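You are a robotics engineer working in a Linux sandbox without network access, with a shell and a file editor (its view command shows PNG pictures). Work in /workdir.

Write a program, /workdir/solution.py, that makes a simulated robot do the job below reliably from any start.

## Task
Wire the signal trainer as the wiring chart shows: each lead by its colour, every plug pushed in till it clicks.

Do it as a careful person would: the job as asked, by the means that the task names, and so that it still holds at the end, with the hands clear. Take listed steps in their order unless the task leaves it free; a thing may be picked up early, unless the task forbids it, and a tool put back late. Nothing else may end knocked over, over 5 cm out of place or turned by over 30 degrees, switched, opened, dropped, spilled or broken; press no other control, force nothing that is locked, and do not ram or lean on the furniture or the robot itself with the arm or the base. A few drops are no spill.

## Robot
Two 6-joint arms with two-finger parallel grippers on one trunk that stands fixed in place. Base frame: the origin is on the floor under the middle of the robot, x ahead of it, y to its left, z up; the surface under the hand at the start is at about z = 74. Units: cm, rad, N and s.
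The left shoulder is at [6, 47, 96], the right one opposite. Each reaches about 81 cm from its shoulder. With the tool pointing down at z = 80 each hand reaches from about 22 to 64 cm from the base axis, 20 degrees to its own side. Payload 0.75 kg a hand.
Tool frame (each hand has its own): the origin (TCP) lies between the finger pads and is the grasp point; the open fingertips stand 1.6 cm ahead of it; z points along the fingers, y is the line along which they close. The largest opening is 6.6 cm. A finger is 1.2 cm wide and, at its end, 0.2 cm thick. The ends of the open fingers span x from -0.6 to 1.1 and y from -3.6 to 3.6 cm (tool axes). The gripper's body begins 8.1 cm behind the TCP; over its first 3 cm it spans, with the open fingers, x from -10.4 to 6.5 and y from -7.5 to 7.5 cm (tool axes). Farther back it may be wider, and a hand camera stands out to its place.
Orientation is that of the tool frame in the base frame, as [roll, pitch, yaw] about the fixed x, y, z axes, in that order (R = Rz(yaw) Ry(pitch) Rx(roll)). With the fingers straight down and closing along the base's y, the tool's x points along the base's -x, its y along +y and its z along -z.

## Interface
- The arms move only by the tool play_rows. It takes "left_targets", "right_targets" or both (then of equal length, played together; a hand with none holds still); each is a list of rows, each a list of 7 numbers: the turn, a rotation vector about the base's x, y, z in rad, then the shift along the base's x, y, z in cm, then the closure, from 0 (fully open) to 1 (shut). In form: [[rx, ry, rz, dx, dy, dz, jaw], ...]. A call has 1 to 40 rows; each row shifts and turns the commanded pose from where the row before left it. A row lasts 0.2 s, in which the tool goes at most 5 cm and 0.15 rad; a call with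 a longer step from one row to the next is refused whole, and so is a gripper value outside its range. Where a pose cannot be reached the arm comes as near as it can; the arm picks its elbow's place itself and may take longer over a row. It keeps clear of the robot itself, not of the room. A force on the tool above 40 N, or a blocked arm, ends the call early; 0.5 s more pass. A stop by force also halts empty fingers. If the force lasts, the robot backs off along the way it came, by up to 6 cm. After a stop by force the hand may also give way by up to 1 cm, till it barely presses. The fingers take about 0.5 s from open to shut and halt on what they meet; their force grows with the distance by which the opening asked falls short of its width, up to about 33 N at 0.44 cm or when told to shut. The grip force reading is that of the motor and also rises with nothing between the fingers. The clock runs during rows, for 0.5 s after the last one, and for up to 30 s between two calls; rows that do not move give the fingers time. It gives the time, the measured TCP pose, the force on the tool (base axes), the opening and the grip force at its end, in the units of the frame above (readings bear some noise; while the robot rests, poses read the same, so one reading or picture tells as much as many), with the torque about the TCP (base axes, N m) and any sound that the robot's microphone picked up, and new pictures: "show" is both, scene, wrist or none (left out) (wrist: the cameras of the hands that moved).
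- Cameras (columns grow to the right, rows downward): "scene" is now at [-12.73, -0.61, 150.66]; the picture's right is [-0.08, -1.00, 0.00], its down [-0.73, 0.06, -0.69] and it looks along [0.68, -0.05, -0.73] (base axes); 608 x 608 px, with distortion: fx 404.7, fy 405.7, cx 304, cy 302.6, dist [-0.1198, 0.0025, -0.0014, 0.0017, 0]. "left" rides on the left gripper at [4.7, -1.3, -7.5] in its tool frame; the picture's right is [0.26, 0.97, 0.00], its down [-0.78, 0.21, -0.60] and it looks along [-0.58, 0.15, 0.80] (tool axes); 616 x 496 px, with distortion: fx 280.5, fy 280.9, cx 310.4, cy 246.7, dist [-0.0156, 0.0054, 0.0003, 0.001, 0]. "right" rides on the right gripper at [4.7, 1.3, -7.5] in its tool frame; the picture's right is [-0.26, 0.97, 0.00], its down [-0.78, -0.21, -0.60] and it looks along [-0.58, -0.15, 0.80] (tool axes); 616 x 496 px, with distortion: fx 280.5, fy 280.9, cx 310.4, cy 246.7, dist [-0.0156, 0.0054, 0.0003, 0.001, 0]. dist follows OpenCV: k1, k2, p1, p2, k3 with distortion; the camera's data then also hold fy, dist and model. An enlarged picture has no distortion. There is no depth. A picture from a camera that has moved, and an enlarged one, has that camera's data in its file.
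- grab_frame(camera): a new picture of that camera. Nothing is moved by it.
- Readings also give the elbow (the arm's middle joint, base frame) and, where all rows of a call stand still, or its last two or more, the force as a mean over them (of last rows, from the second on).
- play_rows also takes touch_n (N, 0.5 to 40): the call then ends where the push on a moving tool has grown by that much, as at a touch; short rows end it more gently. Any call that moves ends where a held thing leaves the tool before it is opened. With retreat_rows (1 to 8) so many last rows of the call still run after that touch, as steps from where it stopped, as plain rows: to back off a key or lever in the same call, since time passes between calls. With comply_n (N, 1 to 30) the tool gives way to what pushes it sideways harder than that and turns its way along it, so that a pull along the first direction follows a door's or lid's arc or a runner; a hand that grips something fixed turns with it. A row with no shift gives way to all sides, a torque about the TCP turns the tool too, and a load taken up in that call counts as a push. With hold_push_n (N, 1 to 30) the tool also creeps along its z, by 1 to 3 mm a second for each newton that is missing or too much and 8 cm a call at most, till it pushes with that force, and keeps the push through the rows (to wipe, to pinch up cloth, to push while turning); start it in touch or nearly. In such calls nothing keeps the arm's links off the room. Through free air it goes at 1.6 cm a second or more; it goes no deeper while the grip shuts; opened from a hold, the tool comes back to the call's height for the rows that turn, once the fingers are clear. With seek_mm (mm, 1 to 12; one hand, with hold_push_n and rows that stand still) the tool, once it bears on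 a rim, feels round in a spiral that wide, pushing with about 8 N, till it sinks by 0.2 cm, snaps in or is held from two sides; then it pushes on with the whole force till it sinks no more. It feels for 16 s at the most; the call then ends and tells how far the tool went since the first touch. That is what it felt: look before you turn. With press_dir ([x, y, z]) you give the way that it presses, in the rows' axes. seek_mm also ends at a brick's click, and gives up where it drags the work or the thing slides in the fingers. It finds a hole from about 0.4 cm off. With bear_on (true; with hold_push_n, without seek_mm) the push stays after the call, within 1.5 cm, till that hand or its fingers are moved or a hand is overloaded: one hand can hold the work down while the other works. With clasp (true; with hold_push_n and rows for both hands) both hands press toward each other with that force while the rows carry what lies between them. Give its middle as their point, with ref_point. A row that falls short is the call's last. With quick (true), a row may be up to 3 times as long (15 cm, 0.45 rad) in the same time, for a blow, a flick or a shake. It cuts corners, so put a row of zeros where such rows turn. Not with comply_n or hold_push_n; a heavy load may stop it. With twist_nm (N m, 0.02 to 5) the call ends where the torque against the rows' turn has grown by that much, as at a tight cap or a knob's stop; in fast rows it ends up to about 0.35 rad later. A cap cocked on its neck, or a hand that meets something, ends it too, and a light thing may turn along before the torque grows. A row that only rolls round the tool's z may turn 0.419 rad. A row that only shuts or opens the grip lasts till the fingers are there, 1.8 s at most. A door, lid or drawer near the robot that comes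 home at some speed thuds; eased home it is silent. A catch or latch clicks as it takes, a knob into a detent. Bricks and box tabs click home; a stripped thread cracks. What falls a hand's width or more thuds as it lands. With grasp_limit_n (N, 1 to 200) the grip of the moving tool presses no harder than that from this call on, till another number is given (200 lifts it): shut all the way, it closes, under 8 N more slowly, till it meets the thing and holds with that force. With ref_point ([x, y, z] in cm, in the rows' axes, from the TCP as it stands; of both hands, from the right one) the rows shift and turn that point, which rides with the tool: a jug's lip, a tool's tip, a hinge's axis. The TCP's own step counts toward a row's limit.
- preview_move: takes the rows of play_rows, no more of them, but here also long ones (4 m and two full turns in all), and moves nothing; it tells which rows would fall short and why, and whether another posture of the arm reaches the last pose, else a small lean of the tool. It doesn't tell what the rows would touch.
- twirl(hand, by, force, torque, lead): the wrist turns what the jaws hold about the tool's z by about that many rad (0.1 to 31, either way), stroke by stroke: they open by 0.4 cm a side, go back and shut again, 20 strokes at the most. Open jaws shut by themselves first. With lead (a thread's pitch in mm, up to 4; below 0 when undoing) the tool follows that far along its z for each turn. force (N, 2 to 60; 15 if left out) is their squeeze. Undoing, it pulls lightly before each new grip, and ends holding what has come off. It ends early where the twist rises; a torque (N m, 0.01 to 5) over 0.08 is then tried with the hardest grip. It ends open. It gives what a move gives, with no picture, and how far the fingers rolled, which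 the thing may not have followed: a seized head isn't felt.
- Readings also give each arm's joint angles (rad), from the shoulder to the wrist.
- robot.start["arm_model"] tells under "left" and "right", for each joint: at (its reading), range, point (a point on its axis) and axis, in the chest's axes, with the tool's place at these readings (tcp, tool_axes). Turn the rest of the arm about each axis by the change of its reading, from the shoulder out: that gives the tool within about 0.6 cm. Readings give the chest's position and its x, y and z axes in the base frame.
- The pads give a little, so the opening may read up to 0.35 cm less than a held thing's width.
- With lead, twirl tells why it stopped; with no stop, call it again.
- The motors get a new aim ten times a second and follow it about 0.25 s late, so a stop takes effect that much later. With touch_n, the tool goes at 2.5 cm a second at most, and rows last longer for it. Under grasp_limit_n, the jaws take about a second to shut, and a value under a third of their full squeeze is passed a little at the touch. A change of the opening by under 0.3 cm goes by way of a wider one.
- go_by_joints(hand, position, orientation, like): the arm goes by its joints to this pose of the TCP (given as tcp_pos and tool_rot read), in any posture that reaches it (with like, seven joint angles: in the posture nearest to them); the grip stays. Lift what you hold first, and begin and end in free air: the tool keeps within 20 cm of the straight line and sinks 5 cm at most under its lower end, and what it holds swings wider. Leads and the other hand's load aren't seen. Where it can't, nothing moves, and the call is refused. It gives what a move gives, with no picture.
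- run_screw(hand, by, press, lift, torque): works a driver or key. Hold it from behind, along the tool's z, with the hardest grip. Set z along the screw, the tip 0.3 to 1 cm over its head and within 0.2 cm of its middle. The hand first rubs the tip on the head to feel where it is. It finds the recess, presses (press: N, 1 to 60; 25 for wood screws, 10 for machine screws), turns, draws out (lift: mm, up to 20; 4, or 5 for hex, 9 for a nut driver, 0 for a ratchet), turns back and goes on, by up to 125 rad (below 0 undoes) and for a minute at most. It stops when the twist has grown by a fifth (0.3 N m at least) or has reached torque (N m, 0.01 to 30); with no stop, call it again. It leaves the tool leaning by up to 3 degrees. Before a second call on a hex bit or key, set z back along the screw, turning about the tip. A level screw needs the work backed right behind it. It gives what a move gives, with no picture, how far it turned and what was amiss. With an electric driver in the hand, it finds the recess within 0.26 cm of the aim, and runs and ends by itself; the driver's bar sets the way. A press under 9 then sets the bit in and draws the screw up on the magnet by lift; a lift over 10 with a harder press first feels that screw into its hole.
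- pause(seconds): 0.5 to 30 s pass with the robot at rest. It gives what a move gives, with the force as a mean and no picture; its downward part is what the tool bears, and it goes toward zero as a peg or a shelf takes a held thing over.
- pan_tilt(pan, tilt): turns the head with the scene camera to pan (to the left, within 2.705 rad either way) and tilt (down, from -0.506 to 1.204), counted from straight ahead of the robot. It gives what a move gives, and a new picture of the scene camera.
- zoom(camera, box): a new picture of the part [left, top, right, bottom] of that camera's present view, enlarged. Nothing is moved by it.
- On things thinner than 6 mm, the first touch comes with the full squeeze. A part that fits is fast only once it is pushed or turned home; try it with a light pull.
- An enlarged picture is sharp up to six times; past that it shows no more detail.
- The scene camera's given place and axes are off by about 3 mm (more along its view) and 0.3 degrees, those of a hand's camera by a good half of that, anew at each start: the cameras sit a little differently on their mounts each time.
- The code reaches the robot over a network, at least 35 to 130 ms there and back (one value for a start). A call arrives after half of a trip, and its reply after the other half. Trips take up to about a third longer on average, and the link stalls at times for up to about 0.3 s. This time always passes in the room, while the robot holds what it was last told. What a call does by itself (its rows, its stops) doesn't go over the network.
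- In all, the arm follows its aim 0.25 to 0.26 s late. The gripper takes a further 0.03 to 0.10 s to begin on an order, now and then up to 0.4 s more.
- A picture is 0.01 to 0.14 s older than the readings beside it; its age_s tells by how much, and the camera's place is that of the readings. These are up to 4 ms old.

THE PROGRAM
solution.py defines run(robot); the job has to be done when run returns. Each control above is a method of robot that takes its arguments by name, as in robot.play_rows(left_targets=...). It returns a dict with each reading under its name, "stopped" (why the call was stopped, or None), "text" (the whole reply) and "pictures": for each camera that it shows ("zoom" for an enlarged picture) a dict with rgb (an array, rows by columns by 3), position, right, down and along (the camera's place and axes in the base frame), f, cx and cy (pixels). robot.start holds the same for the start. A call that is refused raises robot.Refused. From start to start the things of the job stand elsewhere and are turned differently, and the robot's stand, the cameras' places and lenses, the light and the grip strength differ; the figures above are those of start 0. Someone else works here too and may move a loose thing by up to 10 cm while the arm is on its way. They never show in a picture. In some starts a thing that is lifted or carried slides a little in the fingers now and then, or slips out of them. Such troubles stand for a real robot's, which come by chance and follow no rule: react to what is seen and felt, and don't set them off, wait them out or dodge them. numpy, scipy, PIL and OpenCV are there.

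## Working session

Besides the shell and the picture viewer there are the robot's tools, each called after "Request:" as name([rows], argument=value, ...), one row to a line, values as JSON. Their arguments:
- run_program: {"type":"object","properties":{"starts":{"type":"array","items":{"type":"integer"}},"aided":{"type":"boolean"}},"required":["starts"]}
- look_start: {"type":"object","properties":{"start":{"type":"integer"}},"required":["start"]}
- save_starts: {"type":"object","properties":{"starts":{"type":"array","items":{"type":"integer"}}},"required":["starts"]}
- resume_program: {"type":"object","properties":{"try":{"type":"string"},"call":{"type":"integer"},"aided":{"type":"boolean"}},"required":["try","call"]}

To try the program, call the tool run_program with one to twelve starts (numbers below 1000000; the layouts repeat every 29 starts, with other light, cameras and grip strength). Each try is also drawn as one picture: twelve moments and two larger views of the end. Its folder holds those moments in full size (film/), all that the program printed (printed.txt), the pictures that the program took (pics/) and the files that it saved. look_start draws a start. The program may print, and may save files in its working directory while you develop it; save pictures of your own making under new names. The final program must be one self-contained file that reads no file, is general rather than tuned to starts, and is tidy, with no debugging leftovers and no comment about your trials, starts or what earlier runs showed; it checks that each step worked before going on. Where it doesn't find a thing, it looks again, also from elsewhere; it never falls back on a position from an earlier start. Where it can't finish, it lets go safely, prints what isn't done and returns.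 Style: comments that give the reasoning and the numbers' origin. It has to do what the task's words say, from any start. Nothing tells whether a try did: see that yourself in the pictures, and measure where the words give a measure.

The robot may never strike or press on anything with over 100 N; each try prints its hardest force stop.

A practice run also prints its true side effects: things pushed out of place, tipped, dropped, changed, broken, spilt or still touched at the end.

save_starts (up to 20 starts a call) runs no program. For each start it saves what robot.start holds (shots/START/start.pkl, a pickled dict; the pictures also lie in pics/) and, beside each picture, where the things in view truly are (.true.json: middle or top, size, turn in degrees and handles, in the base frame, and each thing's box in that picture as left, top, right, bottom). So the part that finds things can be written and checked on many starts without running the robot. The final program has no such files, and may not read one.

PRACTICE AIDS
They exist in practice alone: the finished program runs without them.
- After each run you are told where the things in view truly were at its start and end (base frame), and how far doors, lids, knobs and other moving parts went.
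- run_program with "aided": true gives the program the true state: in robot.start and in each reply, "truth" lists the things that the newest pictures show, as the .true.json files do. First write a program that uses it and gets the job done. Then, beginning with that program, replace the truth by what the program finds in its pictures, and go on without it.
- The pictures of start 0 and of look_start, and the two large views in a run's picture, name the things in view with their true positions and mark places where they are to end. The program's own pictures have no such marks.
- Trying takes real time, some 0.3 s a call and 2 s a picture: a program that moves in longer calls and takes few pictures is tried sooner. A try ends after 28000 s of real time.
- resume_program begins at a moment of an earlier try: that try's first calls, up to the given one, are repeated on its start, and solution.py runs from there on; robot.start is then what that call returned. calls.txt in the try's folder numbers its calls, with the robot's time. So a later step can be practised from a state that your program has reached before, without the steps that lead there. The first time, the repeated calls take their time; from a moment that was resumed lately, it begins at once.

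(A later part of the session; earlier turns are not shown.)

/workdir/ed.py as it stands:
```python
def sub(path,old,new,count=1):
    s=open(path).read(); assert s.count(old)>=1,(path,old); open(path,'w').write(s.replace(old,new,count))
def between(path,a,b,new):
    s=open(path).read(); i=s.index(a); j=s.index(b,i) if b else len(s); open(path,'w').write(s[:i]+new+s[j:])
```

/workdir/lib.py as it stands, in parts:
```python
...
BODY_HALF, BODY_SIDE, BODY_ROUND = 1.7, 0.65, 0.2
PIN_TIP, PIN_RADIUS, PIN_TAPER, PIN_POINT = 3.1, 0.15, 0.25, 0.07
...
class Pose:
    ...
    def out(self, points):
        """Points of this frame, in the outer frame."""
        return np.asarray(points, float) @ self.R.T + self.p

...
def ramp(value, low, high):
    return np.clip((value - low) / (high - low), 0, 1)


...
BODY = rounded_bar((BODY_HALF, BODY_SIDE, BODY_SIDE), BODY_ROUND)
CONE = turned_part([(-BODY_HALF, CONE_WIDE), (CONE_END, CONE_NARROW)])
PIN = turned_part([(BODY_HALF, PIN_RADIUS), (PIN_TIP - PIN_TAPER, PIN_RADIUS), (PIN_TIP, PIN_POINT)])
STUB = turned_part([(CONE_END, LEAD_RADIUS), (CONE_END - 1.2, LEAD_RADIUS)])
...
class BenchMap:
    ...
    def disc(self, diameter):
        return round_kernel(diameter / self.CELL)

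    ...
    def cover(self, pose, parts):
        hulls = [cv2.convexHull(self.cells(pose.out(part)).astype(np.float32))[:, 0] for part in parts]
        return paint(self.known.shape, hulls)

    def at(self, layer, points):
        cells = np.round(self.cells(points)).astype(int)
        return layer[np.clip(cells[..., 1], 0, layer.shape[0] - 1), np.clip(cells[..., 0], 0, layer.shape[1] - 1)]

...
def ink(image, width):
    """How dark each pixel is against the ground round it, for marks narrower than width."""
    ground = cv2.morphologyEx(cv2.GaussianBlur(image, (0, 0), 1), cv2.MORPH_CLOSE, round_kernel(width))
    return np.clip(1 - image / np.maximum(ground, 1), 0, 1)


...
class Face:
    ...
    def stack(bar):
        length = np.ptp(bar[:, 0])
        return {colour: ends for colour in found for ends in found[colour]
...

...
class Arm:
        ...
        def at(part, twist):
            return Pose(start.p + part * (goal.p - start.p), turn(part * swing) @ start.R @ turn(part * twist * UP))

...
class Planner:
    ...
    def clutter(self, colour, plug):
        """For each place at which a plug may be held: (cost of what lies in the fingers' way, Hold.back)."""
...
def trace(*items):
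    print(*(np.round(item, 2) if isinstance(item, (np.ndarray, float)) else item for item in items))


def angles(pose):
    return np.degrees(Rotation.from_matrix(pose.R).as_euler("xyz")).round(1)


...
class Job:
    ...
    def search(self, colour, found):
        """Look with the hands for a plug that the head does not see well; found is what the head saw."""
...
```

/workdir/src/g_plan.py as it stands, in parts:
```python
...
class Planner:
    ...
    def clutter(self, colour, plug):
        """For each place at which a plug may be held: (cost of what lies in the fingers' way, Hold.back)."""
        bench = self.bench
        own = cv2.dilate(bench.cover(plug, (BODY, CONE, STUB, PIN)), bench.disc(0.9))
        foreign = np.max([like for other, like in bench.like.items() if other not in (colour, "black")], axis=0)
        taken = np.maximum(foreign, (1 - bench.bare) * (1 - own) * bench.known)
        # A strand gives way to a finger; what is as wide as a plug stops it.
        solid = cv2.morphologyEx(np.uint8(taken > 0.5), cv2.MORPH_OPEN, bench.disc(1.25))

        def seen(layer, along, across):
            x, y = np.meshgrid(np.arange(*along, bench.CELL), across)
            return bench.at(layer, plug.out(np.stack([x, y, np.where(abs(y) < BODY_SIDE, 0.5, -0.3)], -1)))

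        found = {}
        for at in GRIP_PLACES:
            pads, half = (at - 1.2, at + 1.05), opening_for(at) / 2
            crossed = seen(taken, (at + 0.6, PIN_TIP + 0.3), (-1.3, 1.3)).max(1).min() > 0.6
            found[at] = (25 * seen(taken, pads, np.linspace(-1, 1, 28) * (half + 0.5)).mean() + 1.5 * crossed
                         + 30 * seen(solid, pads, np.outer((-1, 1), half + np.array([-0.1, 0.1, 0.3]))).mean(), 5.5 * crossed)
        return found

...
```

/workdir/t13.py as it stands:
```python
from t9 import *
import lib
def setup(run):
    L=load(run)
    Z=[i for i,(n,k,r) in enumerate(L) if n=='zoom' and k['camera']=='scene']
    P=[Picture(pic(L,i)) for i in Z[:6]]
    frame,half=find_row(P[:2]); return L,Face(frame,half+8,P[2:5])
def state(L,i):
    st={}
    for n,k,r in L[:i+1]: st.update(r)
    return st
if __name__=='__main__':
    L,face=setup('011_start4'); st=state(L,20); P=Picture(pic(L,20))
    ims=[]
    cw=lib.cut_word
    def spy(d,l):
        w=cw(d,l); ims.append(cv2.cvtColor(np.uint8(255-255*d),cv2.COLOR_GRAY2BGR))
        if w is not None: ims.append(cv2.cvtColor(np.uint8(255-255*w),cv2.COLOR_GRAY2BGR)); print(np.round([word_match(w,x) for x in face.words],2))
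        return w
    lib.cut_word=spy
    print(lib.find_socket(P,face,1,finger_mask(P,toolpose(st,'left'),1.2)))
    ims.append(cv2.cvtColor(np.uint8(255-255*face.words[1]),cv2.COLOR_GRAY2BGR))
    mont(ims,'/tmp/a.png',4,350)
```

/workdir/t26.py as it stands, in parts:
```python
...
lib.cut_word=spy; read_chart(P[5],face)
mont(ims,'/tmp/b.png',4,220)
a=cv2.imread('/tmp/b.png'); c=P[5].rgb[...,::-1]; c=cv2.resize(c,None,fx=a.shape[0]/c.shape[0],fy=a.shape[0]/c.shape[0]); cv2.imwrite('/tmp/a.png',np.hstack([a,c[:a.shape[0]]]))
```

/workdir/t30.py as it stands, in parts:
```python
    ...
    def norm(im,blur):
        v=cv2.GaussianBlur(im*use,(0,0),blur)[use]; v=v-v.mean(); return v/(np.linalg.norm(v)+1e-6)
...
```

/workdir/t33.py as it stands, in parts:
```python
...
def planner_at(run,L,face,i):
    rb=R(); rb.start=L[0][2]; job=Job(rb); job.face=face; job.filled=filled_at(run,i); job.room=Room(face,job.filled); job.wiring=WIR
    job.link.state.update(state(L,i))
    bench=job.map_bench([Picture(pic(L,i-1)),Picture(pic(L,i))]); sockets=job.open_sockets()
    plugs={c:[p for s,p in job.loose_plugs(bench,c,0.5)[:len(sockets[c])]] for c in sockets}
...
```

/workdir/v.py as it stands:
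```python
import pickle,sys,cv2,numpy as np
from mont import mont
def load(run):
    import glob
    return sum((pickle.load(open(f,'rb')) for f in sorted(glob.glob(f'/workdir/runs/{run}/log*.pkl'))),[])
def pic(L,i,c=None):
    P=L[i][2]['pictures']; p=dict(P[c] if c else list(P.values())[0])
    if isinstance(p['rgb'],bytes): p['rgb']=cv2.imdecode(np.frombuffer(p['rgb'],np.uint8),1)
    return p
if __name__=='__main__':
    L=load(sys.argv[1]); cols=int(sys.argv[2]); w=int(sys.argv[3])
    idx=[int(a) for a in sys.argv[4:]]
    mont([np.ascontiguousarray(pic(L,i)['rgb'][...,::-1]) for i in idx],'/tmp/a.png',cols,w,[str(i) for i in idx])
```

```bash
cd /workdir && cat src/c_bench.py src/d_trainer.py; cat t38.py t33.py
```

```text
# ---------------------------------------------------------------- finding plugs on the bench

# Hue in degrees, how far it may be off, and the saturations between which a colour counts more and
# more.  Green needs the most, because the bench is a pale green; yellow is narrow against card.
HUES = {"red": (2, 25, 0.22, 0.42), "yellow": (46, 12, 0.3, 0.5),
        "green": (133, 22, 0.33, 0.48), "blue": (222, 25, 0.25, 0.45)}
COLOURS = (*HUES, "black")
BENCH_TINT = np.float32([0.77, 1.0, 0.88])   # red, green and blue of the bench in neutral light


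def hsv(rgb):
    return np.moveaxis(cv2.cvtColor(np.float32(rgb) / 255, cv2.COLOR_RGB2HSV), -1, 0)


def bench_colour(rgb):
    """The colour of the bench in a picture, which tells that camera's brightness and cast."""
    hue, saturation, value = hsv(rgb)
    pale_green = (abs(hue - 140) < 55) & (saturation > 0.08) & (saturation < 0.4) & (value > 0.2)
    return np.median(rgb[pale_green], axis=0) if pale_green.sum() > 200 else 130 * BENCH_TINT


def likeness(rgb, colour, bench):
    """How much each pixel looks like a lead of this colour, or like a pin's "metal", from 0 to 1."""
    if colour in HUES:
        # Half of the bench's tint is put down to the light; the rest may be sheen on the bench.
        hue, saturation, value = hsv(rgb * np.sqrt(BENCH_TINT * bench[1] / bench))
        middle, width, pale, full = HUES[colour]
        off = abs((hue - middle + 180) % 360 - 180)
        return ramp(off, 1.4 * width, width) * ramp(saturation, pale, full) * ramp(value * 255 / bench[1], 0.1, 0.2)
    # Shade keeps the bench's green, while black plastic and metal lack it.
    ratio = np.float32(rgb / bench)
    red, green, blue = np.moveaxis(ratio, -1, 0)
    neutral = ramp((0.7 * red + 0.3 * blue - green) / (green + 0.15), 0.04, 0.11)
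    neutral *= ramp(np.ptp(ratio, axis=-1) / (ratio.max(-1) + 0.15), 0.42, 0.3)
    if colour == "metal":
        return neutral
    return np.maximum(neutral * ramp(green, 0.9, 0.7), ramp(ratio.max(-1), 0.25, 0.15))


def finger_mask(picture, tool, opening):
    """The fingers in a hand's picture: what is grey where they are, give or take 3 mm."""
    near = paint(picture.rgb.shape[:2], [polygon(picture, tool, piece) for piece in fingers(opening, 0.3)])
    bench = bench_colour(picture.rgb)
    dull = (likeness(picture.rgb, "metal", bench) > 0.4) | ((picture.rgb / bench).max(-1) < 0.4)
    return near & cv2.morphologyEx(np.uint8(dull), cv2.MORPH_CLOSE, round_kernel(3))


class BenchMap:
    """A patch of the bench as seen from one place, laid flat at the height of a lying plug."""

    CELL = 0.125

    def __init__(self, pictures, low, high, hidden=None):
        self.eye, self.low = pictures[0].pose.p, np.array(low, float)
        x, y = np.meshgrid(*(np.arange(a, b, self.CELL) for a, b in zip(low, high)))
        self.points = np.stack([x, y, np.full_like(x, LYING)], -1)
        self.rgb, self.known = np.zeros(self.points.shape, np.float32), np.zeros(x.shape, bool)
        bench = bench_colour(pictures[0].rgb)
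        for picture in pictures:
            colours, shown = picture.sample(self.points)
            if hidden is not None:
                pixels = np.float32(picture.project(self.points))
                shown &= cv2.remap(cv2.dilate(hidden, round_kernel(5)), pixels, None, cv2.INTER_NEAREST) == 0
            self.rgb[shown] = colours[shown] * bench / bench_colour(picture.rgb)
            self.known |= shown
        self.like = {colour: likeness(self.rgb, colour, bench) * self.known for colour in COLOURS}
        # Anything dark that is far wider than a plug is the robot itself or some other part.
        dark = np.uint8((self.like["black"] > 0.3) | ~self.known)
        self.known &= cv2.dilate(cv2.morphologyEx(dark, cv2.MORPH_OPEN, self.disc(3.2)), self.disc(0.3)) == 0
        tint = self.rgb / np.maximum(self.rgb.sum(-1, keepdims=True), 1) - bench / bench.sum()
        self.bare = ramp(np.linalg.norm(tint, axis=-1), 0.075, 0.045) * ramp(self.like["black"], 0.7, 0.3)
        self.bulky = cv2.morphologyEx(np.uint8((self.bare < 0.5) & self.known), cv2.MORPH_OPEN, self.disc(3.0))

    def disc(self, diameter):
        return round_kernel(diameter / self.CELL)

    def cells(self, points):
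        """Where points in space show in the map, as (column, row)."""
        rays = np.asarray(points, float) - self.eye
        flat = self.eye + rays * ((LYING - self.eye[2]) / rays[..., 2:])
        return (flat[..., :2] - self.low) / self.CELL

    def cover(self, pose, parts):
        hulls = [cv2.convexHull(self.cells(pose.out(part)).astype(np.float32))[:, 0] for part in parts]
        return paint(self.known.shape, hulls)

    def at(self, layer, points):
        cells = np.round(self.cells(points)).astype(int)
        return layer[np.clip(cells[..., 1], 0, layer.shape[0] - 1), np.clip(cells[..., 0], 0, layer.shape[1] - 1)]

    def plugs(self, colour):
        """(score, pose) of what looks like a plug of this colour, the best first."""
        # Where another lead lies on top nothing is known of this one.
        others = np.max([self.like[other] for other in HUES if other != colour], axis=0)
        known = np.float32(self.known & (cv2.dilate(others, self.disc(0.3)) < 0.5))
        like = np.float32(self.like[colour]) * known
        lumps = cv2.GaussianBlur(like, (0, 0), 0.5 / self.CELL) - cv2.GaussianBlur(like, (0, 0), 2 / self.CELL)
        rows, columns = np.nonzero((lumps == cv2.dilate(lumps, self.disc(2.5))) & (lumps > 0.25))
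        layers = [np.pad(np.float32(layer), 60) for layer in (like, known, (1 - self.bare) * self.known)]
        found = [self.match_plug(layers, rows[k], columns[k]) for k in np.argsort(-lumps[rows, columns])[:7]]
        kept = []
        for score, pose in sorted(found, key=lambda hit: -hit[0]):
            if all(np.linalg.norm(pose.p - other.p) > 1.3 and abs(other.into(pose.p)[1]) + max(
                    abs(other.into(pose.p)[0]) - 3.0, 0) > 1.1 for _, other in kept):
                kept.append((score, self.pin_first(colour, pose)))
        return kept

    def match_plug(self, layers, row, column):
        """The lying plug that best explains the lump at a cell: colour inside, none just outside."""
        windows = [layer[row:row + 121, column:column + 121] for layer in layers]
        centre = self.points[row, column]
        best = (-np.inf, None)
        for heading in np.radians(np.arange(0, 360, 10)):
            pose = level_pose(*centre, heading)
            hulls = [cv2.convexHull(np.float32(self.cells(pose.out(part)) - [column, row] + 44))[:, 0]
                     for part in (BODY, CONE, STUB)]
            inside = paint((89, 89), hulls)
            rim = cv2.dilate(paint((89, 89), hulls[:2]), self.disc(1.4)) & ~cv2.dilate(inside, self.disc(0.3))
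            sums = [[cv2.matchTemplate(window, np.float32(mask), cv2.TM_CCORR) for window in windows[:count]]
                    for mask, count in ((inside, 2), (rim, 3))]
            (colour_in, known_in), (colour_out, known_out, cluttered) = sums
            # A hidden part neither speaks for a plug nor fully against it.
            score = (colour_in / (0.75 * known_in + 0.25 * inside.sum()) - colour_out / (known_out + 20)
                     - 0.4 * cluttered / (known_out + 20))
            _, top, _, at = cv2.minMaxLoc(score)
            if top > best[0]:
                best = (top, pose.shifted(np.r_[(np.array(at) - 16) * self.CELL, 0]))
        return best

    def uncovered(self, colour, plug):
        """How far from a plug its lead shows unbroken, that is, before it passes under another."""
        _, pieces = cv2.connectedComponents(np.uint8(self.like[colour] > 0.25))
        own = np.isin(pieces, self.at(pieces, plug.out([[x, 0, 0] for x in range(-3, 1)]))) & (pieces > 0)
        return np.linalg.norm(self.points[own] - plug.p, axis=1).max(initial=0)

    def pin_first(self, colour, plug):
        """A dull pin can pass for a black cone; the lead going on beyond it cannot."""
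        radius, angle = np.meshgrid(np.arange(3.4, 5.5, 0.25), np.arange(-0.6, 0.6, 0.03))
        fan = np.stack([radius * np.cos(angle), radius * np.sin(angle), np.full_like(radius, -0.3)], -1)
        ahead, behind = (self.at(self.like[colour], plug.out(fan * [side, 1, 1])).max(0).mean() for side in (1, -1))
        return plug.nudged([0, 0, 0, 0, 0, np.pi * (ahead > behind + 0.35)])


# ---------------------------------------------------------------- the trainer and its chart

def blobs(mask, least):
    """The pixels (column, row) of each connected part of a mask that has at least so many."""
    count, labels, stats, _ = cv2.connectedComponentsWithStats(np.uint8(mask))
    for k in range(1, count):
        left, top, width, height, area = stats[k]
        if area >= least:
            yield np.argwhere(labels[top:top + height, left:left + width] == k)[:, ::-1] + [left, top]


def ink(image, width):
    """How dark each pixel is against the ground round it, for marks narrower than width."""
    ground = cv2.morphologyEx(cv2.GaussianBlur(image, (0, 0), 1), cv2.MORPH_CLOSE, round_kernel(width))
    return np.clip(1 - image / np.maximum(ground, 1), 0, 1)


def find_row(pictures):
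    """The trainer's frame from its row of dark discs, and the row's ends along that frame's y.

    The frame's x points into the sockets, and its origin lies between the outer ones."""
    spots = []
    for picture in pictures:
        scale = picture.focal[0] / 100      # pixels to a cm at the back of the bench
        for pixels in blobs(ink(grey(picture.rgb), 2.6 * scale) > 0.4, scale ** 2):
            flat = picture.on_level(pixels, SOCKET_HEIGHT)[:, :2]
            filled = len(pixels) / (cv2.contourArea(cv2.convexHull(np.int32(pixels))) + np.sqrt(3 * len(pixels)))
            # A filled circle's spread in any direction is half its radius.
            if filled > 0.85 and np.all(abs(2 * flat.std(0) / DISC_RADIUS - 1) < 0.25):
                spots.append(flat.mean(0))
    spots, row = np.array(spots).reshape(-1, 2), []
    for a, b in itertools.combinations(spots, 2):
        if abs(a[1] - b[1]) > max(8, 2 * abs(a[0] - b[0])):
            along = unit(b - a)
            near = spots[(abs((spots - a) @ [along[1], -along[0]]) < 0.2) & (abs((spots - a) @ along) < 60)]
            row = max(row, near, key=len)
    if len(row) < 6:
        return None
    slope, offset = np.polyfit(row[:, 1], row[:, 0], 1)
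    middle = (row[:, 1].min() + row[:, 1].max()) / 2
    frame = level_pose(slope * middle + offset, middle, SOCKET_HEIGHT, -np.arctan(slope))
    return frame, np.ptp(row[:, 1]) / 2


class Face:
    """The trainer's front as the head sees it, with its sockets and the label over each."""

    CELL = 0.05
    LABEL = (1.1, 2.7)       # a label stands between these heights over its socket

    def __init__(self, frame, reach, pictures):
        self.frame, self.reach, self.pictures = frame, reach, pictures
        self.places = self.find_discs()
        # A label's strokes are under 5 mm wide, which shadows are not.
        self.words = [cut_word(ink(self.flat(self.socket(index), self.grid(2.2, *self.LABEL, self.CELL)), 0.55 / self.CELL), 1)
                      for index in range(len(self.places))]

    def socket(self, index):
        return self.frame @ Pose([0, self.places[index], 0], np.eye(3))

    @staticmethod
    def grid(reach, low, high, cell):
        """Points of the face round a socket, laid out as one reads it."""
        y, z = np.meshgrid(-np.arange(-reach, reach, cell), -np.arange(-high, -low, cell))
        return np.stack([np.zeros_like(y), y, z], -1)

    def flat(self, pose, grid):
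        image = np.zeros(grid.shape[:2], np.float32)
        for picture in self.pictures:
            colours, shown = picture.sample(pose.out(grid))
            image[:, shown.all(0)] = grey(colours)[:, shown.all(0)]
        return image

    def find_discs(self):
        half = int(1.25 / self.CELL)
        radius = np.hypot(*np.mgrid[-half:half + 1, -half:half + 1]) * self.CELL
        dark = ink(self.flat(self.frame, self.grid(self.reach, -1.45, 1.45, self.CELL)), 2.4 / self.CELL)
        match = cv2.matchTemplate(dark, np.float32(radius < DISC_RADIUS), cv2.TM_CCOEFF_NORMED).max(0)
        peaks = np.flatnonzero((match == maximum_filter1d(match, 2 * half)) & (match > 0.7))
        return self.reach - (peaks + half) * self.CELL

    def align(self, picture, hidden, disc, index, filled):
        """Take a disc in a hand's picture for this socket, and lay 16 cm of the face over the head's picture.

        It gives how well the labels then match, and the trainer's frame.  One label alone would not
        do: the hand sees it at a grazing angle, and neighbours differ by a single figure."""
        grid = self.grid(8, -1.2, self.LABEL[1], 0.1)
        wanted, dark = ink(self.flat(self.socket(index), grid), 21), ink(grey(picture.rgb), 1.6 * picture.scale(disc.p))
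        pixels = np.float32(picture.project(disc.out(grid)))
        y, lettering = grid[..., 1] + self.places[index], grid[..., 2] > self.LABEL[0]
        used = picture.shows(pixels, 5) & (cv2.remap(hidden, pixels, None, cv2.INTER_NEAREST) == 0)
        used &= (y < self.places.max() + 2.4) & (y > self.places.min() - 2.4)
        for other in filled:
            used &= lettering | (abs(y - self.places[other]) > 1.6)

        def pattern(image, blur, where=used):
            values = cv2.GaussianBlur(image * where, (0, 0), blur)[where]
            values -= values.sum() / max(len(values), 1)
            return values / (np.linalg.norm(values) + 1e-6)

        def seen(step):
            return cv2.remap(dark, np.float32(picture.project(disc.nudged(step).out(grid))), None, cv2.INTER_LINEAR)

        # The disc's size tells its distance only to a fifth, so that is searched first.
        steps = np.outer(np.arange(-0.24, 0.17, 0.04), np.r_[disc.into(picture.pose.p), 0, 0, 0])
        step = max(steps, key=lambda step: pattern(seen(step), 2.5) @ pattern(wanted, 2.5))
        spread = np.array([1.5, 1.5, 1.5, 0.05, 0.07, 0.07])
        for blur in np.repeat([2.5, 1.0], 4):
            now = pattern(seen(step), blur)
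            slopes = np.array([pattern(seen(step + nudge), blur) - now for nudge in np.diag(0.02 * spread)]) / 0.02
            step = step + spread * np.linalg.solve(slopes @ slopes.T + 0.01 * np.eye(6),
                                                   slopes @ (pattern(wanted, blur) - now) - 0.01 * step / spread)
        match = pattern(seen(step), 0.6, used & lettering) @ pattern(wanted, 0.6, used & lettering)
        return match, disc.nudged(step) @ Pose([0, -self.places[index], 0], np.eye(3))


def cut_word(darkness, hairline):
    """The word in a patch, stretched to one size.  Hairlines, and what touches the rim, are no letters."""
    size = np.array(darkness.shape[::-1])
    strokes = cv2.morphologyEx(darkness, cv2.MORPH_OPEN, round_kernel(hairline))
    letters = [pixels for pixels in blobs(strokes > 0.55 * np.percentile(strokes, 97), 25)
               if pixels.min() > 0 and np.all(pixels.max(0) < size - 1) and np.ptp(pixels[:, 1]) > 0.2 * size[1]
               and len(pixels) > 1.2 * hairline * np.ptp(pixels[:, 1])]
    if not letters:
        return None
    (left, top), (right, bottom) = np.vstack(letters).min(0), np.vstack(letters).max(0) + 1
    return cv2.GaussianBlur(cv2.resize(darkness[top:bottom, left:right], (120, 32)), (0, 0), 1.5)


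def word_match(a, b):
    if a is None or b is None:
        return 0.0
    return float(cv2.matchTemplate(np.pad(a, 2, mode="edge"), b, cv2.TM_CCOEFF_NORMED).max())


def chart_bars(picture, frame):
    """For each colour the two ends of the bar that stands for its lead on the chart."""
    scale = picture.focal[0] / 100
    paper = cv2.morphologyEx(picture.rgb, cv2.MORPH_CLOSE, round_kernel(3 * scale))
    _, saturation, value = hsv(paper)
    white = (saturation < 0.25) & (value > 0.6 * np.percentile(value, 95))
    # Seen against white paper, a bar is judged as if the bench had that paper's light.
    light = np.median(paper[white], axis=0) * BENCH_TINT * 0.8
    found = {}
    for colour in COLOURS:
        mask = np.uint8((likeness(picture.rgb, colour, light) > 0.4) & white)
        if colour == "black":
            mask = cv2.morphologyEx(mask, cv2.MORPH_OPEN, round_kernel(0.4 * scale))
        for pixels in blobs(mask, 5 * scale):
            middle = pixels.mean(0)
            along = np.linalg.svd(pixels - middle, full_matrices=False)[2][0]
            along *= np.sign(along[0])
            reach, across = (pixels - middle) @ along, (pixels - middle) @ [along[1], -along[0]]
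            behind = frame.into(picture.on_level([middle], TRAINER_TOP)[0])[0] > 5
            if behind and np.ptp(reach) > 8 * scale and np.ptp(reach) > 6 * np.ptp(across):
                found.setdefault(colour, []).append(middle + np.outer([reach.min(), reach.max()], along))

    # The bars stand one under the other, which other stripes on the wall do not.
    def stack(bar):
        length = np.ptp(bar[:, 0])
        return {colour: ends for colour in found for ends in found[colour]
                if np.all(abs(ends - bar) < [0.2 * length, 1.2 * length])}

    return max((stack(ends) for colour in found for ends in found[colour]), key=len, default={})


def read_chart(picture, face):
    """For each colour the two sockets whose labels match the words at the ends of its bar."""
    bars = chart_bars(picture, face.frame)
    if len(bars) < len(COLOURS) or len(face.places) < 2 * len(bars):
        return None
    order = sorted(bars, key=lambda colour: bars[colour][:, 1].mean())
    # The chart is laid flat with its bars 300 pixels long and 70 apart; a word's box takes up
    # 0.6 of that length beside each end and lies a little higher than the bar.
    flat = np.float32([[x, 70 * (k + 1)] for k in range(len(order)) for x in (200, 500)])
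    warp, _ = cv2.findHomography(np.float32([bars[colour] for colour in order]).reshape(-1, 2), flat)
    chart = ink(cv2.warpPerspective(grey(picture.rgb), warp, (700, 420), borderMode=cv2.BORDER_REPLICATE), 31)
    words = [cut_word(chart[70 * k + 29:70 * k + 91, left:left + 180], 3)
             for k in range(len(order)) for left in (20, 500)]
    match = np.array([[word_match(word, label) for label in face.words] for word in words])
    _, sockets = linear_sum_assignment(-match)
    if np.any(match.argmax(1) != sockets) or match.max(1).min() < 0.6:
        return None
    return {colour: tuple(sockets[2 * k:2 * k + 2]) for k, colour in enumerate(order)}
# new planner at logged moments
from t33 import *
run=sys.argv[1]; L,face=setup(run)
idx=list(map(int,sys.argv[2:])) or [int(re.match(r'\[(\d+)',l)[1]) for l in open(f'runs/{run}/trace.txt') if 'PLAN' in l]
for i in idx:
    job,pl,plugs,sockets=planner_at(run,L,face,i); t=time.time(); print(i,end=' ')
    pl.next_step(plugs,sockets,job.seated()); print('     %.1fs'%(time.time()-t))
# planner at a logged moment: all steps with costs.  usage: t33.py RUN idx...
from t13 import *
import lib,time,re
WIR={'red':(0,4),'blue':(1,5),'yellow':(2,3),'green':(6,10),'black':(8,9)}
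def filled_at(run,i):
    f={}
    for l in open(f'runs/{run}/trace.txt'):
        m=re.match(r'\[(\d+)\]\s+seated (\d+) (\w+)',l)
        if m and int(m[1])==i: f[int(m[2])]=m[3]
    return f
def planner_at(run,L,face,i):
    rb=R(); rb.start=L[0][2]; job=Job(rb); job.face=face; job.filled=filled_at(run,i); job.room=Room(face,job.filled); job.wiring=WIR
    job.link.state.update(state(L,i))
    bench=job.map_bench([Picture(pic(L,i-1)),Picture(pic(L,i))]); sockets=job.open_sockets()
    plugs={c:[p for s,p in job.loose_plugs(bench,c,0.5)[:len(sockets[c])]] for c in sockets}
    return job,Planner(job.arms,face,job.room,bench,[]),plugs,sockets
if __name__=='__main__':
    run=sys.argv[1]; L,face=setup(run)
    for i in map(int,sys.argv[2:]):
        job,pl,plugs,sockets=planner_at(run,L,face,i)
        print('==',i,job.filled)
        for c in plugs:
            pair=sockets[c]
            for k in pair: print(' ',c,k,'ways',[(round(w[0],2),w[1].side,round(w[2],2)) for w in pl.socket_ways(k)],'laying',[round(pl.laying(c,w[1],k,[o for o in pair if o!=k][0])[0],2) for w in pl.socket_ways(k)] if len(pair)>1 else '')
            for p in plugs[c]:
                print('   plug',p.p,angles(p)[2],'holds',[[round(h[0],2) for h in pl.holds(a,c,p,[True],[PLUG_IN_PITCH],(0,-0.7))[:2]] for a in job.arms])
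                for k in pair:
                    ds=sorted(pl.direct(c,p,k,next((o for o in pair if o!=k),None)),key=first)
                    if ds: print('      direct',k,ds[0].arm.side,round(ds[0].cost,2))
```

```bash
cd /workdir && cat src/a_geom.py src/b_shape.py; cat build.py
```

```text
"""Wire the signal trainer as its chart shows.

The head camera finds the sockets, reads the chart and finds the plugs.  The arms' readings are
off by up to 2 cm and 6 degrees, so a hand's own camera steers every grasp and every insertion.
Lengths are in cm, angles in rad unless a name or comment says degrees.
"""
import contextlib
import copy
import functools
import itertools
from collections import namedtuple

import cv2
import numpy as np
from scipy.ndimage import gaussian_filter1d, maximum_filter1d
from scipy.optimize import linear_sum_assignment
from scipy.spatial.transform import Rotation

BENCH = 74.0                 # height of the bench, from the job sheet
BENCH_EDGE = 19.0            # its front edge, measured from a hand's camera
UP = np.array([0.0, 0.0, 1.0])

# A plug, measured in enlarged pictures.  Its frame has the origin in the middle of the body and
# x along the pin; the body is a square bar with rounded edges, the lead leaves through a cone.
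BODY_HALF, BODY_SIDE, BODY_ROUND = 1.7, 0.65, 0.2
PIN_TIP, PIN_RADIUS, PIN_TAPER, PIN_POINT = 3.1, 0.15, 0.25, 0.07
CONE_END, CONE_WIDE, CONE_NARROW = -2.7, 0.42, 0.28
PIN_DEPTH = PIN_TIP - BODY_HALF      # how deep the pin is when the body meets the socket
LEAD_RADIUS = 0.2
LEAD_SPAN = 45.0             # from plug middle to plug middle with the lead pulled straight
LYING = BENCH + BODY_SIDE    # height of a lying plug's axis

# A socket is a dark disc with a bright ring round its hole, on an upright face of the trainer.
SOCKET_HEIGHT = BENCH + 3.6
DISC_RADIUS = 0.877
TRAINER_TOP = BENCH + 6.3


# ---------------------------------------------------------------- geometry

def first(items):
    return items[0]


def unit(v):
    return np.asarray(v, float) / np.linalg.norm(v)


def turn(rotvec):
    return Rotation.from_rotvec(rotvec).as_matrix()


def turn_between(start, end):
    """Rotation vector, about the base's axes, that takes one orientation into another."""
    return Rotation.from_matrix(end @ start.T).as_rotvec()


class Pose:
    """A frame: its origin p and its axes as the columns of R."""

    def __init__(self, p, R):
        self.p, self.R = np.array(p, float), np.array(R, float)

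    def __matmul__(self, other):
        return Pose(self.p + self.R @ other.p, self.R @ other.R)

    def inverse(self):
        return Pose(-self.R.T @ self.p, self.R.T)

    def out(self, points):
        """Points of this frame, in the outer frame."""
        return np.asarray(points, float) @ self.R.T + self.p

    def into(self, points):
        return (np.asarray(points, float) - self.p) @ self.R

    def shifted(self, shift):
        return Pose(self.p + shift, self.R)

    def nudged(self, step):
        """Shifted by step[:3] and turned by step[3:], both in its own axes."""
        return self @ Pose(step[:3], turn(step[3:]))

    def step_to(self, other):
        """The step with which nudged gives the other pose."""
        return np.r_[self.into(other.p), Rotation.from_matrix(self.R.T @ other.R).as_rotvec()]

    def unrolled(self, side):
        """Rolled about its x till its y comes as near to this side as it can."""
        x = self.R[:, 0]
        z = unit(np.cross(x, side))
        return Pose(self.p, np.column_stack([x, np.cross(z, x), z]))

    def upright(self):
        return self.unrolled(np.cross(UP, self.R[:, 0]))


def rows_through(poses):
    return np.array([[*turn_between(a.R, b.R), *(b.p - a.p)] for a, b in zip(poses, poses[1:])])


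def level_pose(x, y, z, heading):
    return Pose([x, y, z], turn(UP * heading))


class Picture:
    """One picture with its camera.  The camera's frame has x right, y down and z ahead."""

    def __init__(self, data):
        self.rgb = np.ascontiguousarray(data["rgb"], dtype=np.uint8)
        self.height, self.width = self.rgb.shape[:2]
        axes = np.array([data["right"], data["down"], data["along"]], float).T
        self.pose = Pose(data["position"], Rotation.from_matrix(axes).as_matrix())
        self.focal = np.array([data["f"], data.get("fy", data["f"])], float)
        self.centre = np.array([data["cx"], data["cy"]], float)
        self.dist = np.array(data.get("dist", np.zeros(5)), float)

    def project(self, points):
        local = self.pose.into(points)
        depth = np.maximum(local[..., 2], 1e-3)
        x, y = np.clip(local[..., 0] / depth, -20, 20), np.clip(local[..., 1] / depth, -20, 20)
        k1, k2, p1, p2, k3 = self.dist
        r2 = np.minimum(x * x + y * y, 2.0)      # farther out than any corner, the lens model folds back
        radial = 1 + r2 * (k1 + r2 * (k2 + r2 * k3))
        u = x * radial + 2 * p1 * x * y + p2 * (r2 + 2 * x * x)
        v = y * radial + p1 * (r2 + 2 * y * y) + 2 * p2 * x * y
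        return np.stack([u, v], -1) * self.focal + self.centre

    def rays(self, pixels):
        flat = ((np.asarray(pixels, float) - self.centre) / self.focal).reshape(-1, 1, 2)
        flat = cv2.undistortPoints(flat, np.eye(3), self.dist).reshape(-1, 2)
        return np.c_[flat, np.ones(len(flat))] @ self.pose.R.T

    def scale(self, point):
        """Pixels to a cm at a point."""
        return self.focal[0] / max(self.pose.into(point)[2], 1.0)

    def on_level(self, pixels, z):
        """Where the rays through these pixels meet the level z."""
        rays = self.rays(pixels)
        return self.pose.p + rays * ((z - self.pose.p[2]) / rays[:, 2])[:, None]

    def shows(self, pixels, margin=1):
        u, v = pixels[..., 0], pixels[..., 1]
        return (u >= margin) & (v >= margin) & (u < self.width - 1 - margin) & (v < self.height - 1 - margin)

    def sample(self, points):
        """The colours at a grid of points in space, and which of them are in view."""
        pixels = self.project(points).astype(np.float32)
        return cv2.remap(self.rgb, pixels, None, cv2.INTER_LINEAR), self.shows(pixels)

    def box_round(self, points, least):
        """A zoom box round these points, at least so many pixels wide and high."""
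        pixels = self.project(points)
        return self.box(pixels.min(0), pixels.max(0), least)

    def box(self, low, high, least):
        size = np.array([self.width, self.height])
        half = np.minimum(np.maximum(high - low, least), size) / 2
        middle = np.clip((low + high) / 2, half, size - half)
        return [int(round(v)) for v in (*(middle - half), *(middle + half))]


def grey(rgb):
    return rgb.astype(np.float32) @ np.float32([0.3, 0.5, 0.2])


def ramp(value, low, high):
    return np.clip((value - low) / (high - low), 0, 1)


def round_kernel(diameter):
    size = int(round(diameter)) | 1
    return cv2.getStructuringElement(cv2.MORPH_ELLIPSE, (size, size))


# ---------------------------------------------------------------- shapes and their outlines

def turned_part(profile):
    """Points on a part that is round about x, from its (x, radius) stations."""
    angles = np.linspace(0, 2 * np.pi, 48, endpoint=False)
    return np.array([[x, r * np.cos(a), r * np.sin(a)] for x, r in profile for a in angles])


def rounded_bar(half, radius):
    """Points on the eight rounded corners of a bar."""
    steps = np.linspace(0, np.pi / 2, 6)
    corner = np.array([[np.sin(a), np.cos(a) * np.cos(b), np.cos(a) * np.sin(b)] for a in steps for b in steps])
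    signs = np.array(list(itertools.product((-1, 1), repeat=3)))
    return (signs[:, None] * (np.array(half) - radius + radius * corner)).reshape(-1, 3)


# Every part is convex, so its outline in a picture is the hull of its points.
BODY = rounded_bar((BODY_HALF, BODY_SIDE, BODY_SIDE), BODY_ROUND)
CONE = turned_part([(-BODY_HALF, CONE_WIDE), (CONE_END, CONE_NARROW)])
PIN = turned_part([(BODY_HALF, PIN_RADIUS), (PIN_TIP - PIN_TAPER, PIN_RADIUS), (PIN_TIP, PIN_POINT)])
STUB = turned_part([(CONE_END, LEAD_RADIUS), (CONE_END - 1.2, LEAD_RADIUS)])
DISC = turned_part([(0, DISC_RADIUS)])

# A finger's blade and knuckle as corners (x, z, thickness) in the tool's frame, triangulated from
# the hand camera's pictures at several openings.
FINGER = ([(0.8, 1.55, 0.2), (-0.25, 1.55, 0.2), (-1.3, -5.9, 1.9), (2.0, -4.0, 1.9)],
          [(2.0, -4.0, 1.9), (3.05, -5.1, 1.9), (3.05, -6.2, 1.9), (2.2, -6.9, 1.9), (-1.3, -6.9, 1.9)])


def fingers(opening, grown=0.0):
    """Corners of both fingers in the tool's frame, as convex pieces, grown by so much all round."""
    pieces = []
    for side, piece in itertools.product((-1, 1), FINGER):
        corners = [[x, side * (opening / 2 + y), z] for x, z, thick in piece for y in (0, thick)]
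        pieces.append((np.array(corners)[:, None] + grown * np.r_[np.eye(3), -np.eye(3)]).reshape(-1, 3))
    return pieces


def polygon(picture, pose, part):
    return cv2.convexHull(picture.project(pose.out(part)).astype(np.float32))[:, 0]


def paint(shape, polygons):
    mask = np.zeros(shape, np.uint8)
    for corners in polygons:
        cv2.fillConvexPoly(mask, np.round(corners * 16).astype(np.int32), 1, shift=4)
    return mask


def outline(picture, pose, part, spacing=3.0):
    """Points of a part along its outline, about so many pixels apart, and the outward normals."""
    pixels = picture.project(pose.out(part))
    order = cv2.convexHull(pixels.astype(np.float32), returnPoints=False)[:, 0]
    order = np.r_[order, order[0]]
    edges = np.diff(pixels[order], axis=0)
    lengths = np.maximum(np.linalg.norm(edges, axis=1), 1e-6)
    ends = np.cumsum(lengths)
    along = np.arange(spacing / 2, ends[-1], max(spacing, ends[-1] / 300))
    edge = np.searchsorted(ends, along)
    left = ((ends[edge] - along) / lengths[edge])[:, None]
    points = left * part[order[edge]] + (1 - left) * part[order[edge + 1]]
    normals = edges[edge, ::-1] * [1, -1] / lengths[edge, None]
    return points, normals


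def profiles(image, pixels, normals, steps):
    grid = (pixels[:, None] + normals[:, None] * steps[:, None]).astype(np.float32)
    return cv2.remap(image.astype(np.float32), grid, None, cv2.INTER_LINEAR, borderMode=cv2.BORDER_REPLICATE)


def strongest(response, steps):
    """For each row: where its peak lies, to a fraction of a step, and how high it is."""
    rows = np.arange(len(response))
    best = np.argmax(response[:, 1:-1], axis=1) + 1
    before, peak, after = (response[rows, best + k] for k in (-1, 0, 1))
    bend = np.minimum(before - 2 * peak + after, -1e-6)
    shift = np.clip((before - after) / (2 * bend), -1, 1)
    return steps[best] + shift * (steps[1] - steps[0]), peak


def likeness_edges(likeness, pixels, normals, reach):
    """How far along each normal the likeness falls from the thing's to the background's."""
    steps = np.linspace(-1.5, 1.5, 49) * reach
    slope = -gaussian_filter1d(profiles(likeness, pixels, normals, steps), 2.5, axis=1, order=1) * 6.3
    offset, height = strongest(slope * np.exp(-0.25 * (steps / reach) ** 2), steps)
    return offset, ramp(height, 0.15, 0.5)


def colour_edges(rgb, pixels, normals, reach):
    """How far along each normal the colour changes most.  This has no bias to either side."""
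    steps = np.arange(-2 * reach, 2 * reach + 0.1, 0.5)
    slope = gaussian_filter1d(profiles(rgb, pixels, normals, steps), 1.5, axis=1, order=1)
    offset, height = strongest(np.linalg.norm(slope, axis=2) * np.exp(-0.5 * (steps / reach) ** 2), steps)
    return offset, ramp(height, 1.0, 5.0)


def fit_pose(picture, pose, points, normals, offsets, weights, noise, belief):
    """Move a pose so that its points meet the edges found; belief is (pose, spread of each step)."""
    targets = picture.project(pose.out(points)) + normals * offsets[:, None]

    def misses(trial):
        return np.sum((picture.project(trial.out(points)) - targets) * normals, axis=1)

    for wider in (3, 2, 1, 1):
        miss = misses(pose)
        slopes = np.array([misses(pose.nudged(step)) - miss for step in np.eye(6) * 1e-4]).T / 1e-4
        # Cauchy weights shed the points that found another thing's edge.  Neighbouring points
        # share their errors, so eight of them count as one.
        weight = weights / (1 + (miss / (wider * noise)) ** 2) / noise ** 2 / 8
        stiffness = 1 / np.square(belief[1])
        step = np.linalg.solve(slopes.T @ (slopes * weight[:, None]) + np.diag(stiffness),
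                               stiffness * pose.step_to(belief[0]) - slopes.T @ (weight * miss))
        pose = pose.nudged(step)
    return pose, misses(pose)
import glob,sys
src=''.join(open(f).read() for f in sorted(glob.glob('/workdir/src/[a-z]_*.py')))
open('/workdir/lib.py','w').write(src)
if len(sys.argv)>1:
    extra=open(sys.argv[1]).read() if sys.argv[1]!='final' else ''
    open('/workdir/solution.py','w').write(src+extra)
```

```bash
cd /workdir && python3 - <<'E'
from ed import *
sub('v.py',"""    return sum((pickle.load(open(f,'rb')) for f in sorted(glob.glob(f'/workdir/runs/{run}/log*.pkl'))),[])
""","""    L=[]
    for f in sorted(glob.glob(f'/workdir/runs/{run}/log*.pkl')):
        with open(f,'rb') as h:
            while True:
                try: L+=pickle.load(h)
                except (EOFError,pickle.UnpicklingError): break
    return L
""")
E
python3 build.py; cat > t40.py <<'E'
from t33 import *
run=sys.argv[1]; L,face=setup(run); i=int(sys.argv[2]); c=sys.argv[3]
job,pl,plugs,sockets=planner_at(run,L,face,i)
b=pl.bench; ims=[]
for plug in plugs[c]:
    print(plug.p,angles(plug),pl.clutter(c,plug))
    own = cv2.dilate(b.cover(plug, (BODY, CONE, STUB, PIN)), b.disc(0.9))
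    foreign = np.max([like for other, like in b.like.items() if other not in (c, "black")], axis=0)
    taken = np.maximum(foreign, (1 - b.bare) * (1 - own) * b.known)
    x,y=np.meshgrid(np.arange(-8,8,0.04),np.arange(5,-5,-0.04))
    P=plug.out(np.stack([x,y,np.where(abs(y)<BODY_SIDE,0.5,-0.3)],-1))
    im=np.uint8(b.at(b.rgb,P))[...,::-1]; t=np.uint8(b.at(taken,P)*255)
    ims.append(np.hstack([im,np.dstack([t]*3)]))
cv2.imwrite('/tmp/a.png',np.vstack(ims))
E
python3 t40.py 018_start51 322 green; grep -n "" runs/018_start51/trace.txt | sed -n '/\[322\]/,+30p' | cut -c1-200
```

```text
[ 38.12 -26.12  74.65] [  0.   0. -80.] {0: (np.float64(0.4035959966362469), np.float64(0.0)), -0.7: (np.float64(0.0), np.float64(0.0)), 0.9: (np.float64(0.529753959309014), np.float64(0.0)), -2.7: (np.float64(0.0), np.float64(0.0)), -3.5: (np.float64(0.6257607461813515), np.float64(0.0))}
[39.88 17.12 74.65] [  0.   0. 100.] {0: (np.float64(5.172643764722763), np.float64(0.0)), -0.7: (np.float64(6.017914126878456), np.float64(0.0)), 0.9: (np.float64(2.640459583076541), np.float64(0.0)), -2.7: (np.float64(3.91329978914961), np.float64(5.5)), -3.5: (np.float64(5.797732490339619), np.float64(5.5))}
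261:[322]   seated 5 blue 999999999999997000
262:[322]   seated 1 blue 999999999999992000
263:[322]   seated 8 black 999999999999999000
264:[322]   seated 9 black 899999999999999000
265:[322]   seated 4 red 999999999999995000
266:[322]   seated 0 red 999999999999996000
267:[322] PLUGS yellow:0.93(33 -34 -80),0.90(28 9 100) green:0.83(38 -26 -80),0.74(40 17 100)
268:[322] PLAN Direct green [ 38.12 -26.12  74.65] -80.0 right [ 1.    0.49  0.   -0.6 ] cost 1.55 13.27 6 -0.09
269:[322]   track [ 39. -31.  87.] [ 38. -30. 128.] [ 42. -36. 122.] [42. -4. 92.] [0.   0.01 0.   0.13]
270:[322]   travel right [ 37.9  -24.84  84.49] [-6.25]
271:[324]   hover fit 0.76 [ 37.1  -25.7   74.05] [  0.1  -0.4 -84.6] 0.91
272:[326]   refit [ 0.08  0.08  0.19 -1.44  1.52  0.46] [ -1.3   1.2 -84.2] 0.84
273:[328]   lower [0.09 0.08 0.11] [-0.7  0.2  3.4]
274:[329]   lower [ 0.05  0.03 -0.07] [-6.7 -7.1  4.2]
275:[330]   lower [-0.02 -0.01  0.  ] [-7.8 -9.3  6.3]
276:[331]   lower [-0.06 -0.03 -0.38] [-10.   -9.7  13.5]
277:[333]   refit [ 0.11  0.13 -0.11  3.85 -1.78 -0.37] [  2.6  -0.6 -84.6] 0.82
278:[333]   grasp miss [ 0.11  0.09 -0.44]
279:[334]   gripped 1.19
280:[336]   refit [ 0.03 -0.01  0.13 -0.66  3.15 -0.45] [ -0.1   3.2 -84.5] 0.56
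281:[337] SETBACK the right hand was stopped: stopped in row 11 (right hand): the force on the tool passed its limit at 40 N (the readings are from after the stop); the commanded pose is now the measu
282:[337]   travel right [ 40.93 -14.42  78.49] [-3.61]
283:[339]   lower [-0.21  0.26  0.07] [-4.9 -8.5  3.5]
284:[340]   lower [-0.11  0.09 -0.02] [-4.3 -8.6  4.1]
285:[341]   lower [-0.06  0.08  0.03] [-4.6 -7.9  4.7]
286:[342]   lower [-0.06 -0.19 -0.17] [-0.9 -2.9  3.7]
287:[343]   lower [-0.02 -0.08 -0.21] [ -5.3 -10.8   9.3]
288:[346]   travel right [ 30. -42. 100.] [-4.83]
289:[349]   seated 5 blue 999999999999996000
290:[349]   seated 1 blue 999999999999991000
291:[349]   seated 8 black 999999999999999000
```

View /tmp/a.png

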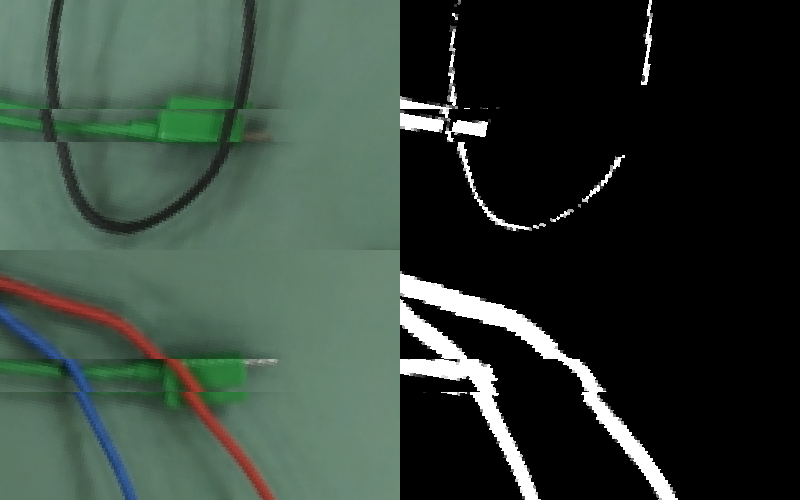

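```bash
cd /workdir && python3 - <<'E'
from ed import *
sub('src/g_plan.py',"""        own = cv2.dilate(bench.cover(plug, (BODY, CONE, STUB, PIN)), bench.disc(0.9))
        foreign = np.max([like for other, like in bench.like.items() if other not in (colour, "black")], axis=0)
        taken = np.maximum(foreign, (1 - bench.bare) * (1 - own) * bench.known)
""","""        own = bench.cover(plug, (BODY, CONE, STUB, PIN))
        taken = np.max([*(like for other, like in bench.like.items() if other not in (colour, "black")),
                        bench.dark_lines * (1 - cv2.dilate(own, bench.disc(0.4))),
                        (1 - bench.bare) * (1 - cv2.dilate(own, bench.disc(0.9))) * bench.known], axis=0)
""")
sub('src/g_plan.py',"(-1.3, 1.3)).max(1).min() > 0.6","(-1.6, 1.6)).max(1).min() > 0.6")
sub('src/c_bench.py',"""        self.bulky =""","""        self.dark_lines = ramp(ink(self.rgb.max(-1), 0.9 / self.CELL), 0.3, 0.45) * self.known      # the black lead
        self.bulky =""")
sub('t40.py',"""    own = cv2.dilate(b.cover(plug, (BODY, CONE, STUB, PIN)), b.disc(0.9))
""","""    own = cv2.dilate(b.cover(plug, (BODY, CONE, STUB, PIN)), b.disc(0.9)); o2=cv2.dilate(b.cover(plug, (BODY, CONE, STUB, PIN)), b.disc(0.4))
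""")
sub('t40.py',"taken = np.maximum(foreign, (1 - b.bare) * (1 - own) * b.known)","taken = np.max([foreign, (1 - b.bare) * (1 - own) * b.known,b.dark_lines*(1-o2)],0)")
E
python3 build.py; python3 t40.py 018_start51 322 green
cat > t41.py <<'E'
# how often is 'crossed' set for the plug chosen / all plugs; dump crossed ones
from t33 import *
import glob
ims=[];n=0
for run in sorted(glob.glob('runs/018_*'))[:]:
    run=run[5:]
    try: L,face=setup(run)
    except Exception as e: continue
    for l in open(f'runs/{run}/trace.txt'):
        if 'PLAN' not in l: continue
        i=int(re.match(r'\[(\d+)',l)[1]); c=l.split()[3]
        job,pl,plugs,sockets=planner_at(run,L,face,i); b=pl.bench
        p=np.array(list(map(float,re.search(r'\w+ \[([^\]]*)\]',l[6:])[1].split())))
        for plug in plugs[c]:
            if np.linalg.norm(plug.p-p)>1: continue
            n+=1
            cl=pl.clutter(c,plug)
            if cl[0][0]>1.0:
                x,y=np.meshgrid(np.arange(-6,6,0.06),np.arange(4,-4,-0.06))
                im=np.ascontiguousarray(np.uint8(b.at(b.rgb,plug.out(np.stack([x,y,0*x],-1))))[...,::-1])
                cv2.putText(im,f'{run[-2:]}:{i} '+' '.join(f'{cl[a][0]:.1f}'+'x'*int(cl[a][1]>0) for a in (0,-0.7,0.9)),(2,12),0,0.38,(255,255,255),1)
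                ims.append(im)
print(n,len(ims))
ims+=[ims[0]*0]*(-len(ims)%5)
cv2.imwrite('/tmp/b.png',np.vstack([np.hstack(ims[k:k+5]) for k in range(0,len(ims),5)]))
E
python3 t41.py
```

```text
[ 38.12 -26.12  74.65] [  0.   0. -80.] {0: (np.float64(2.300162691268183), np.float64(5.5)), -0.7: (np.float64(1.5), np.float64(5.5)), 0.9: (np.float64(1.2915545239275883), np.float64(0.0)), -2.7: (np.float64(1.5), np.float64(5.5)), -3.5: (np.float64(2.1257607461813515), np.float64(5.5))}
[39.88 17.12 74.65] [  0.   0. 100.] {0: (np.float64(5.191519080389908), np.float64(0.0)), -0.7: (np.float64(6.017914126878456), np.float64(0.0)), 0.9: (np.float64(2.6593348987436856), np.float64(0.0)), -2.7: (np.float64(3.91329978914961), np.float64(5.5)), -3.5: (np.float64(5.797732490339619), np.float64(5.5))}
108 22
```

View /tmp/b.png

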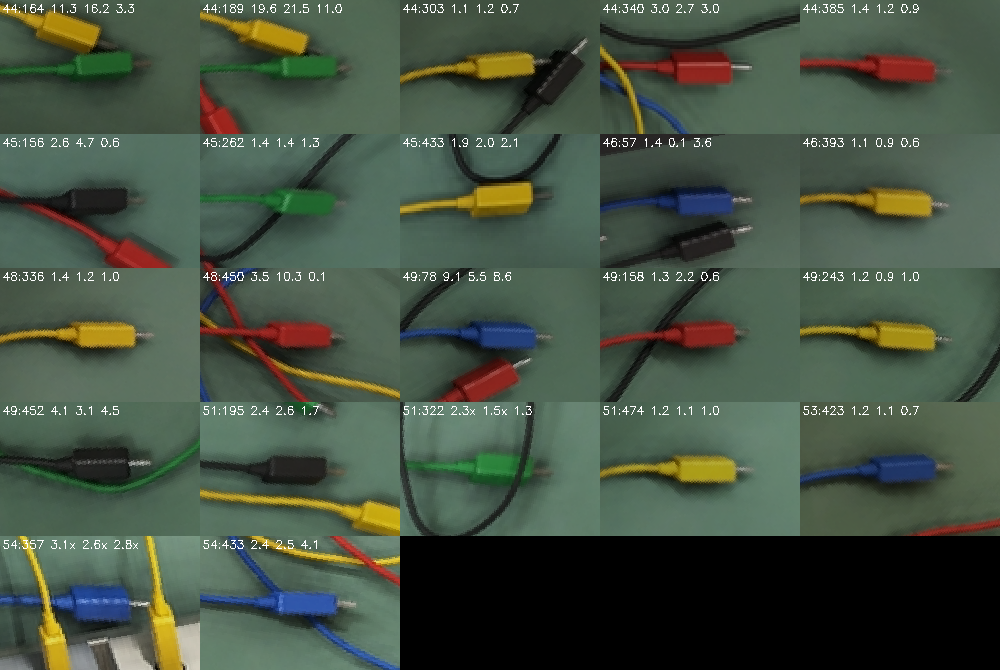

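```bash
cd /workdir && python3 - <<'E'
from ed import *
sub('src/g_plan.py',"""        own = bench.cover(plug, (BODY, CONE, STUB, PIN))
        taken = np.max([*(like for other, like in bench.like.items() if other not in (colour, "black")),
                        bench.dark_lines * (1 - cv2.dilate(own, bench.disc(0.4))),
                        (1 - bench.bare) * (1 - cv2.dilate(own, bench.disc(0.9))) * bench.known], axis=0)
""","""        own = cv2.dilate(bench.cover(plug, (BODY, CONE, STUB, PIN)), bench.disc(0.9))
        foreign = np.max([like for other, like in bench.like.items() if other not in (colour, "black")], axis=0)
        taken = np.maximum(foreign, np.maximum(1 - bench.bare, bench.dark_lines) * (1 - own) * bench.known)
""")
sub('src/g_plan.py',"(at + 0.6, PIN_TIP + 0.3), (-1.6, 1.6))","(at + 0.6, PIN_TIP - 0.3), (-1.9, 1.9))")
E
python3 build.py; python3 t41.py
```

```text
108 9
```

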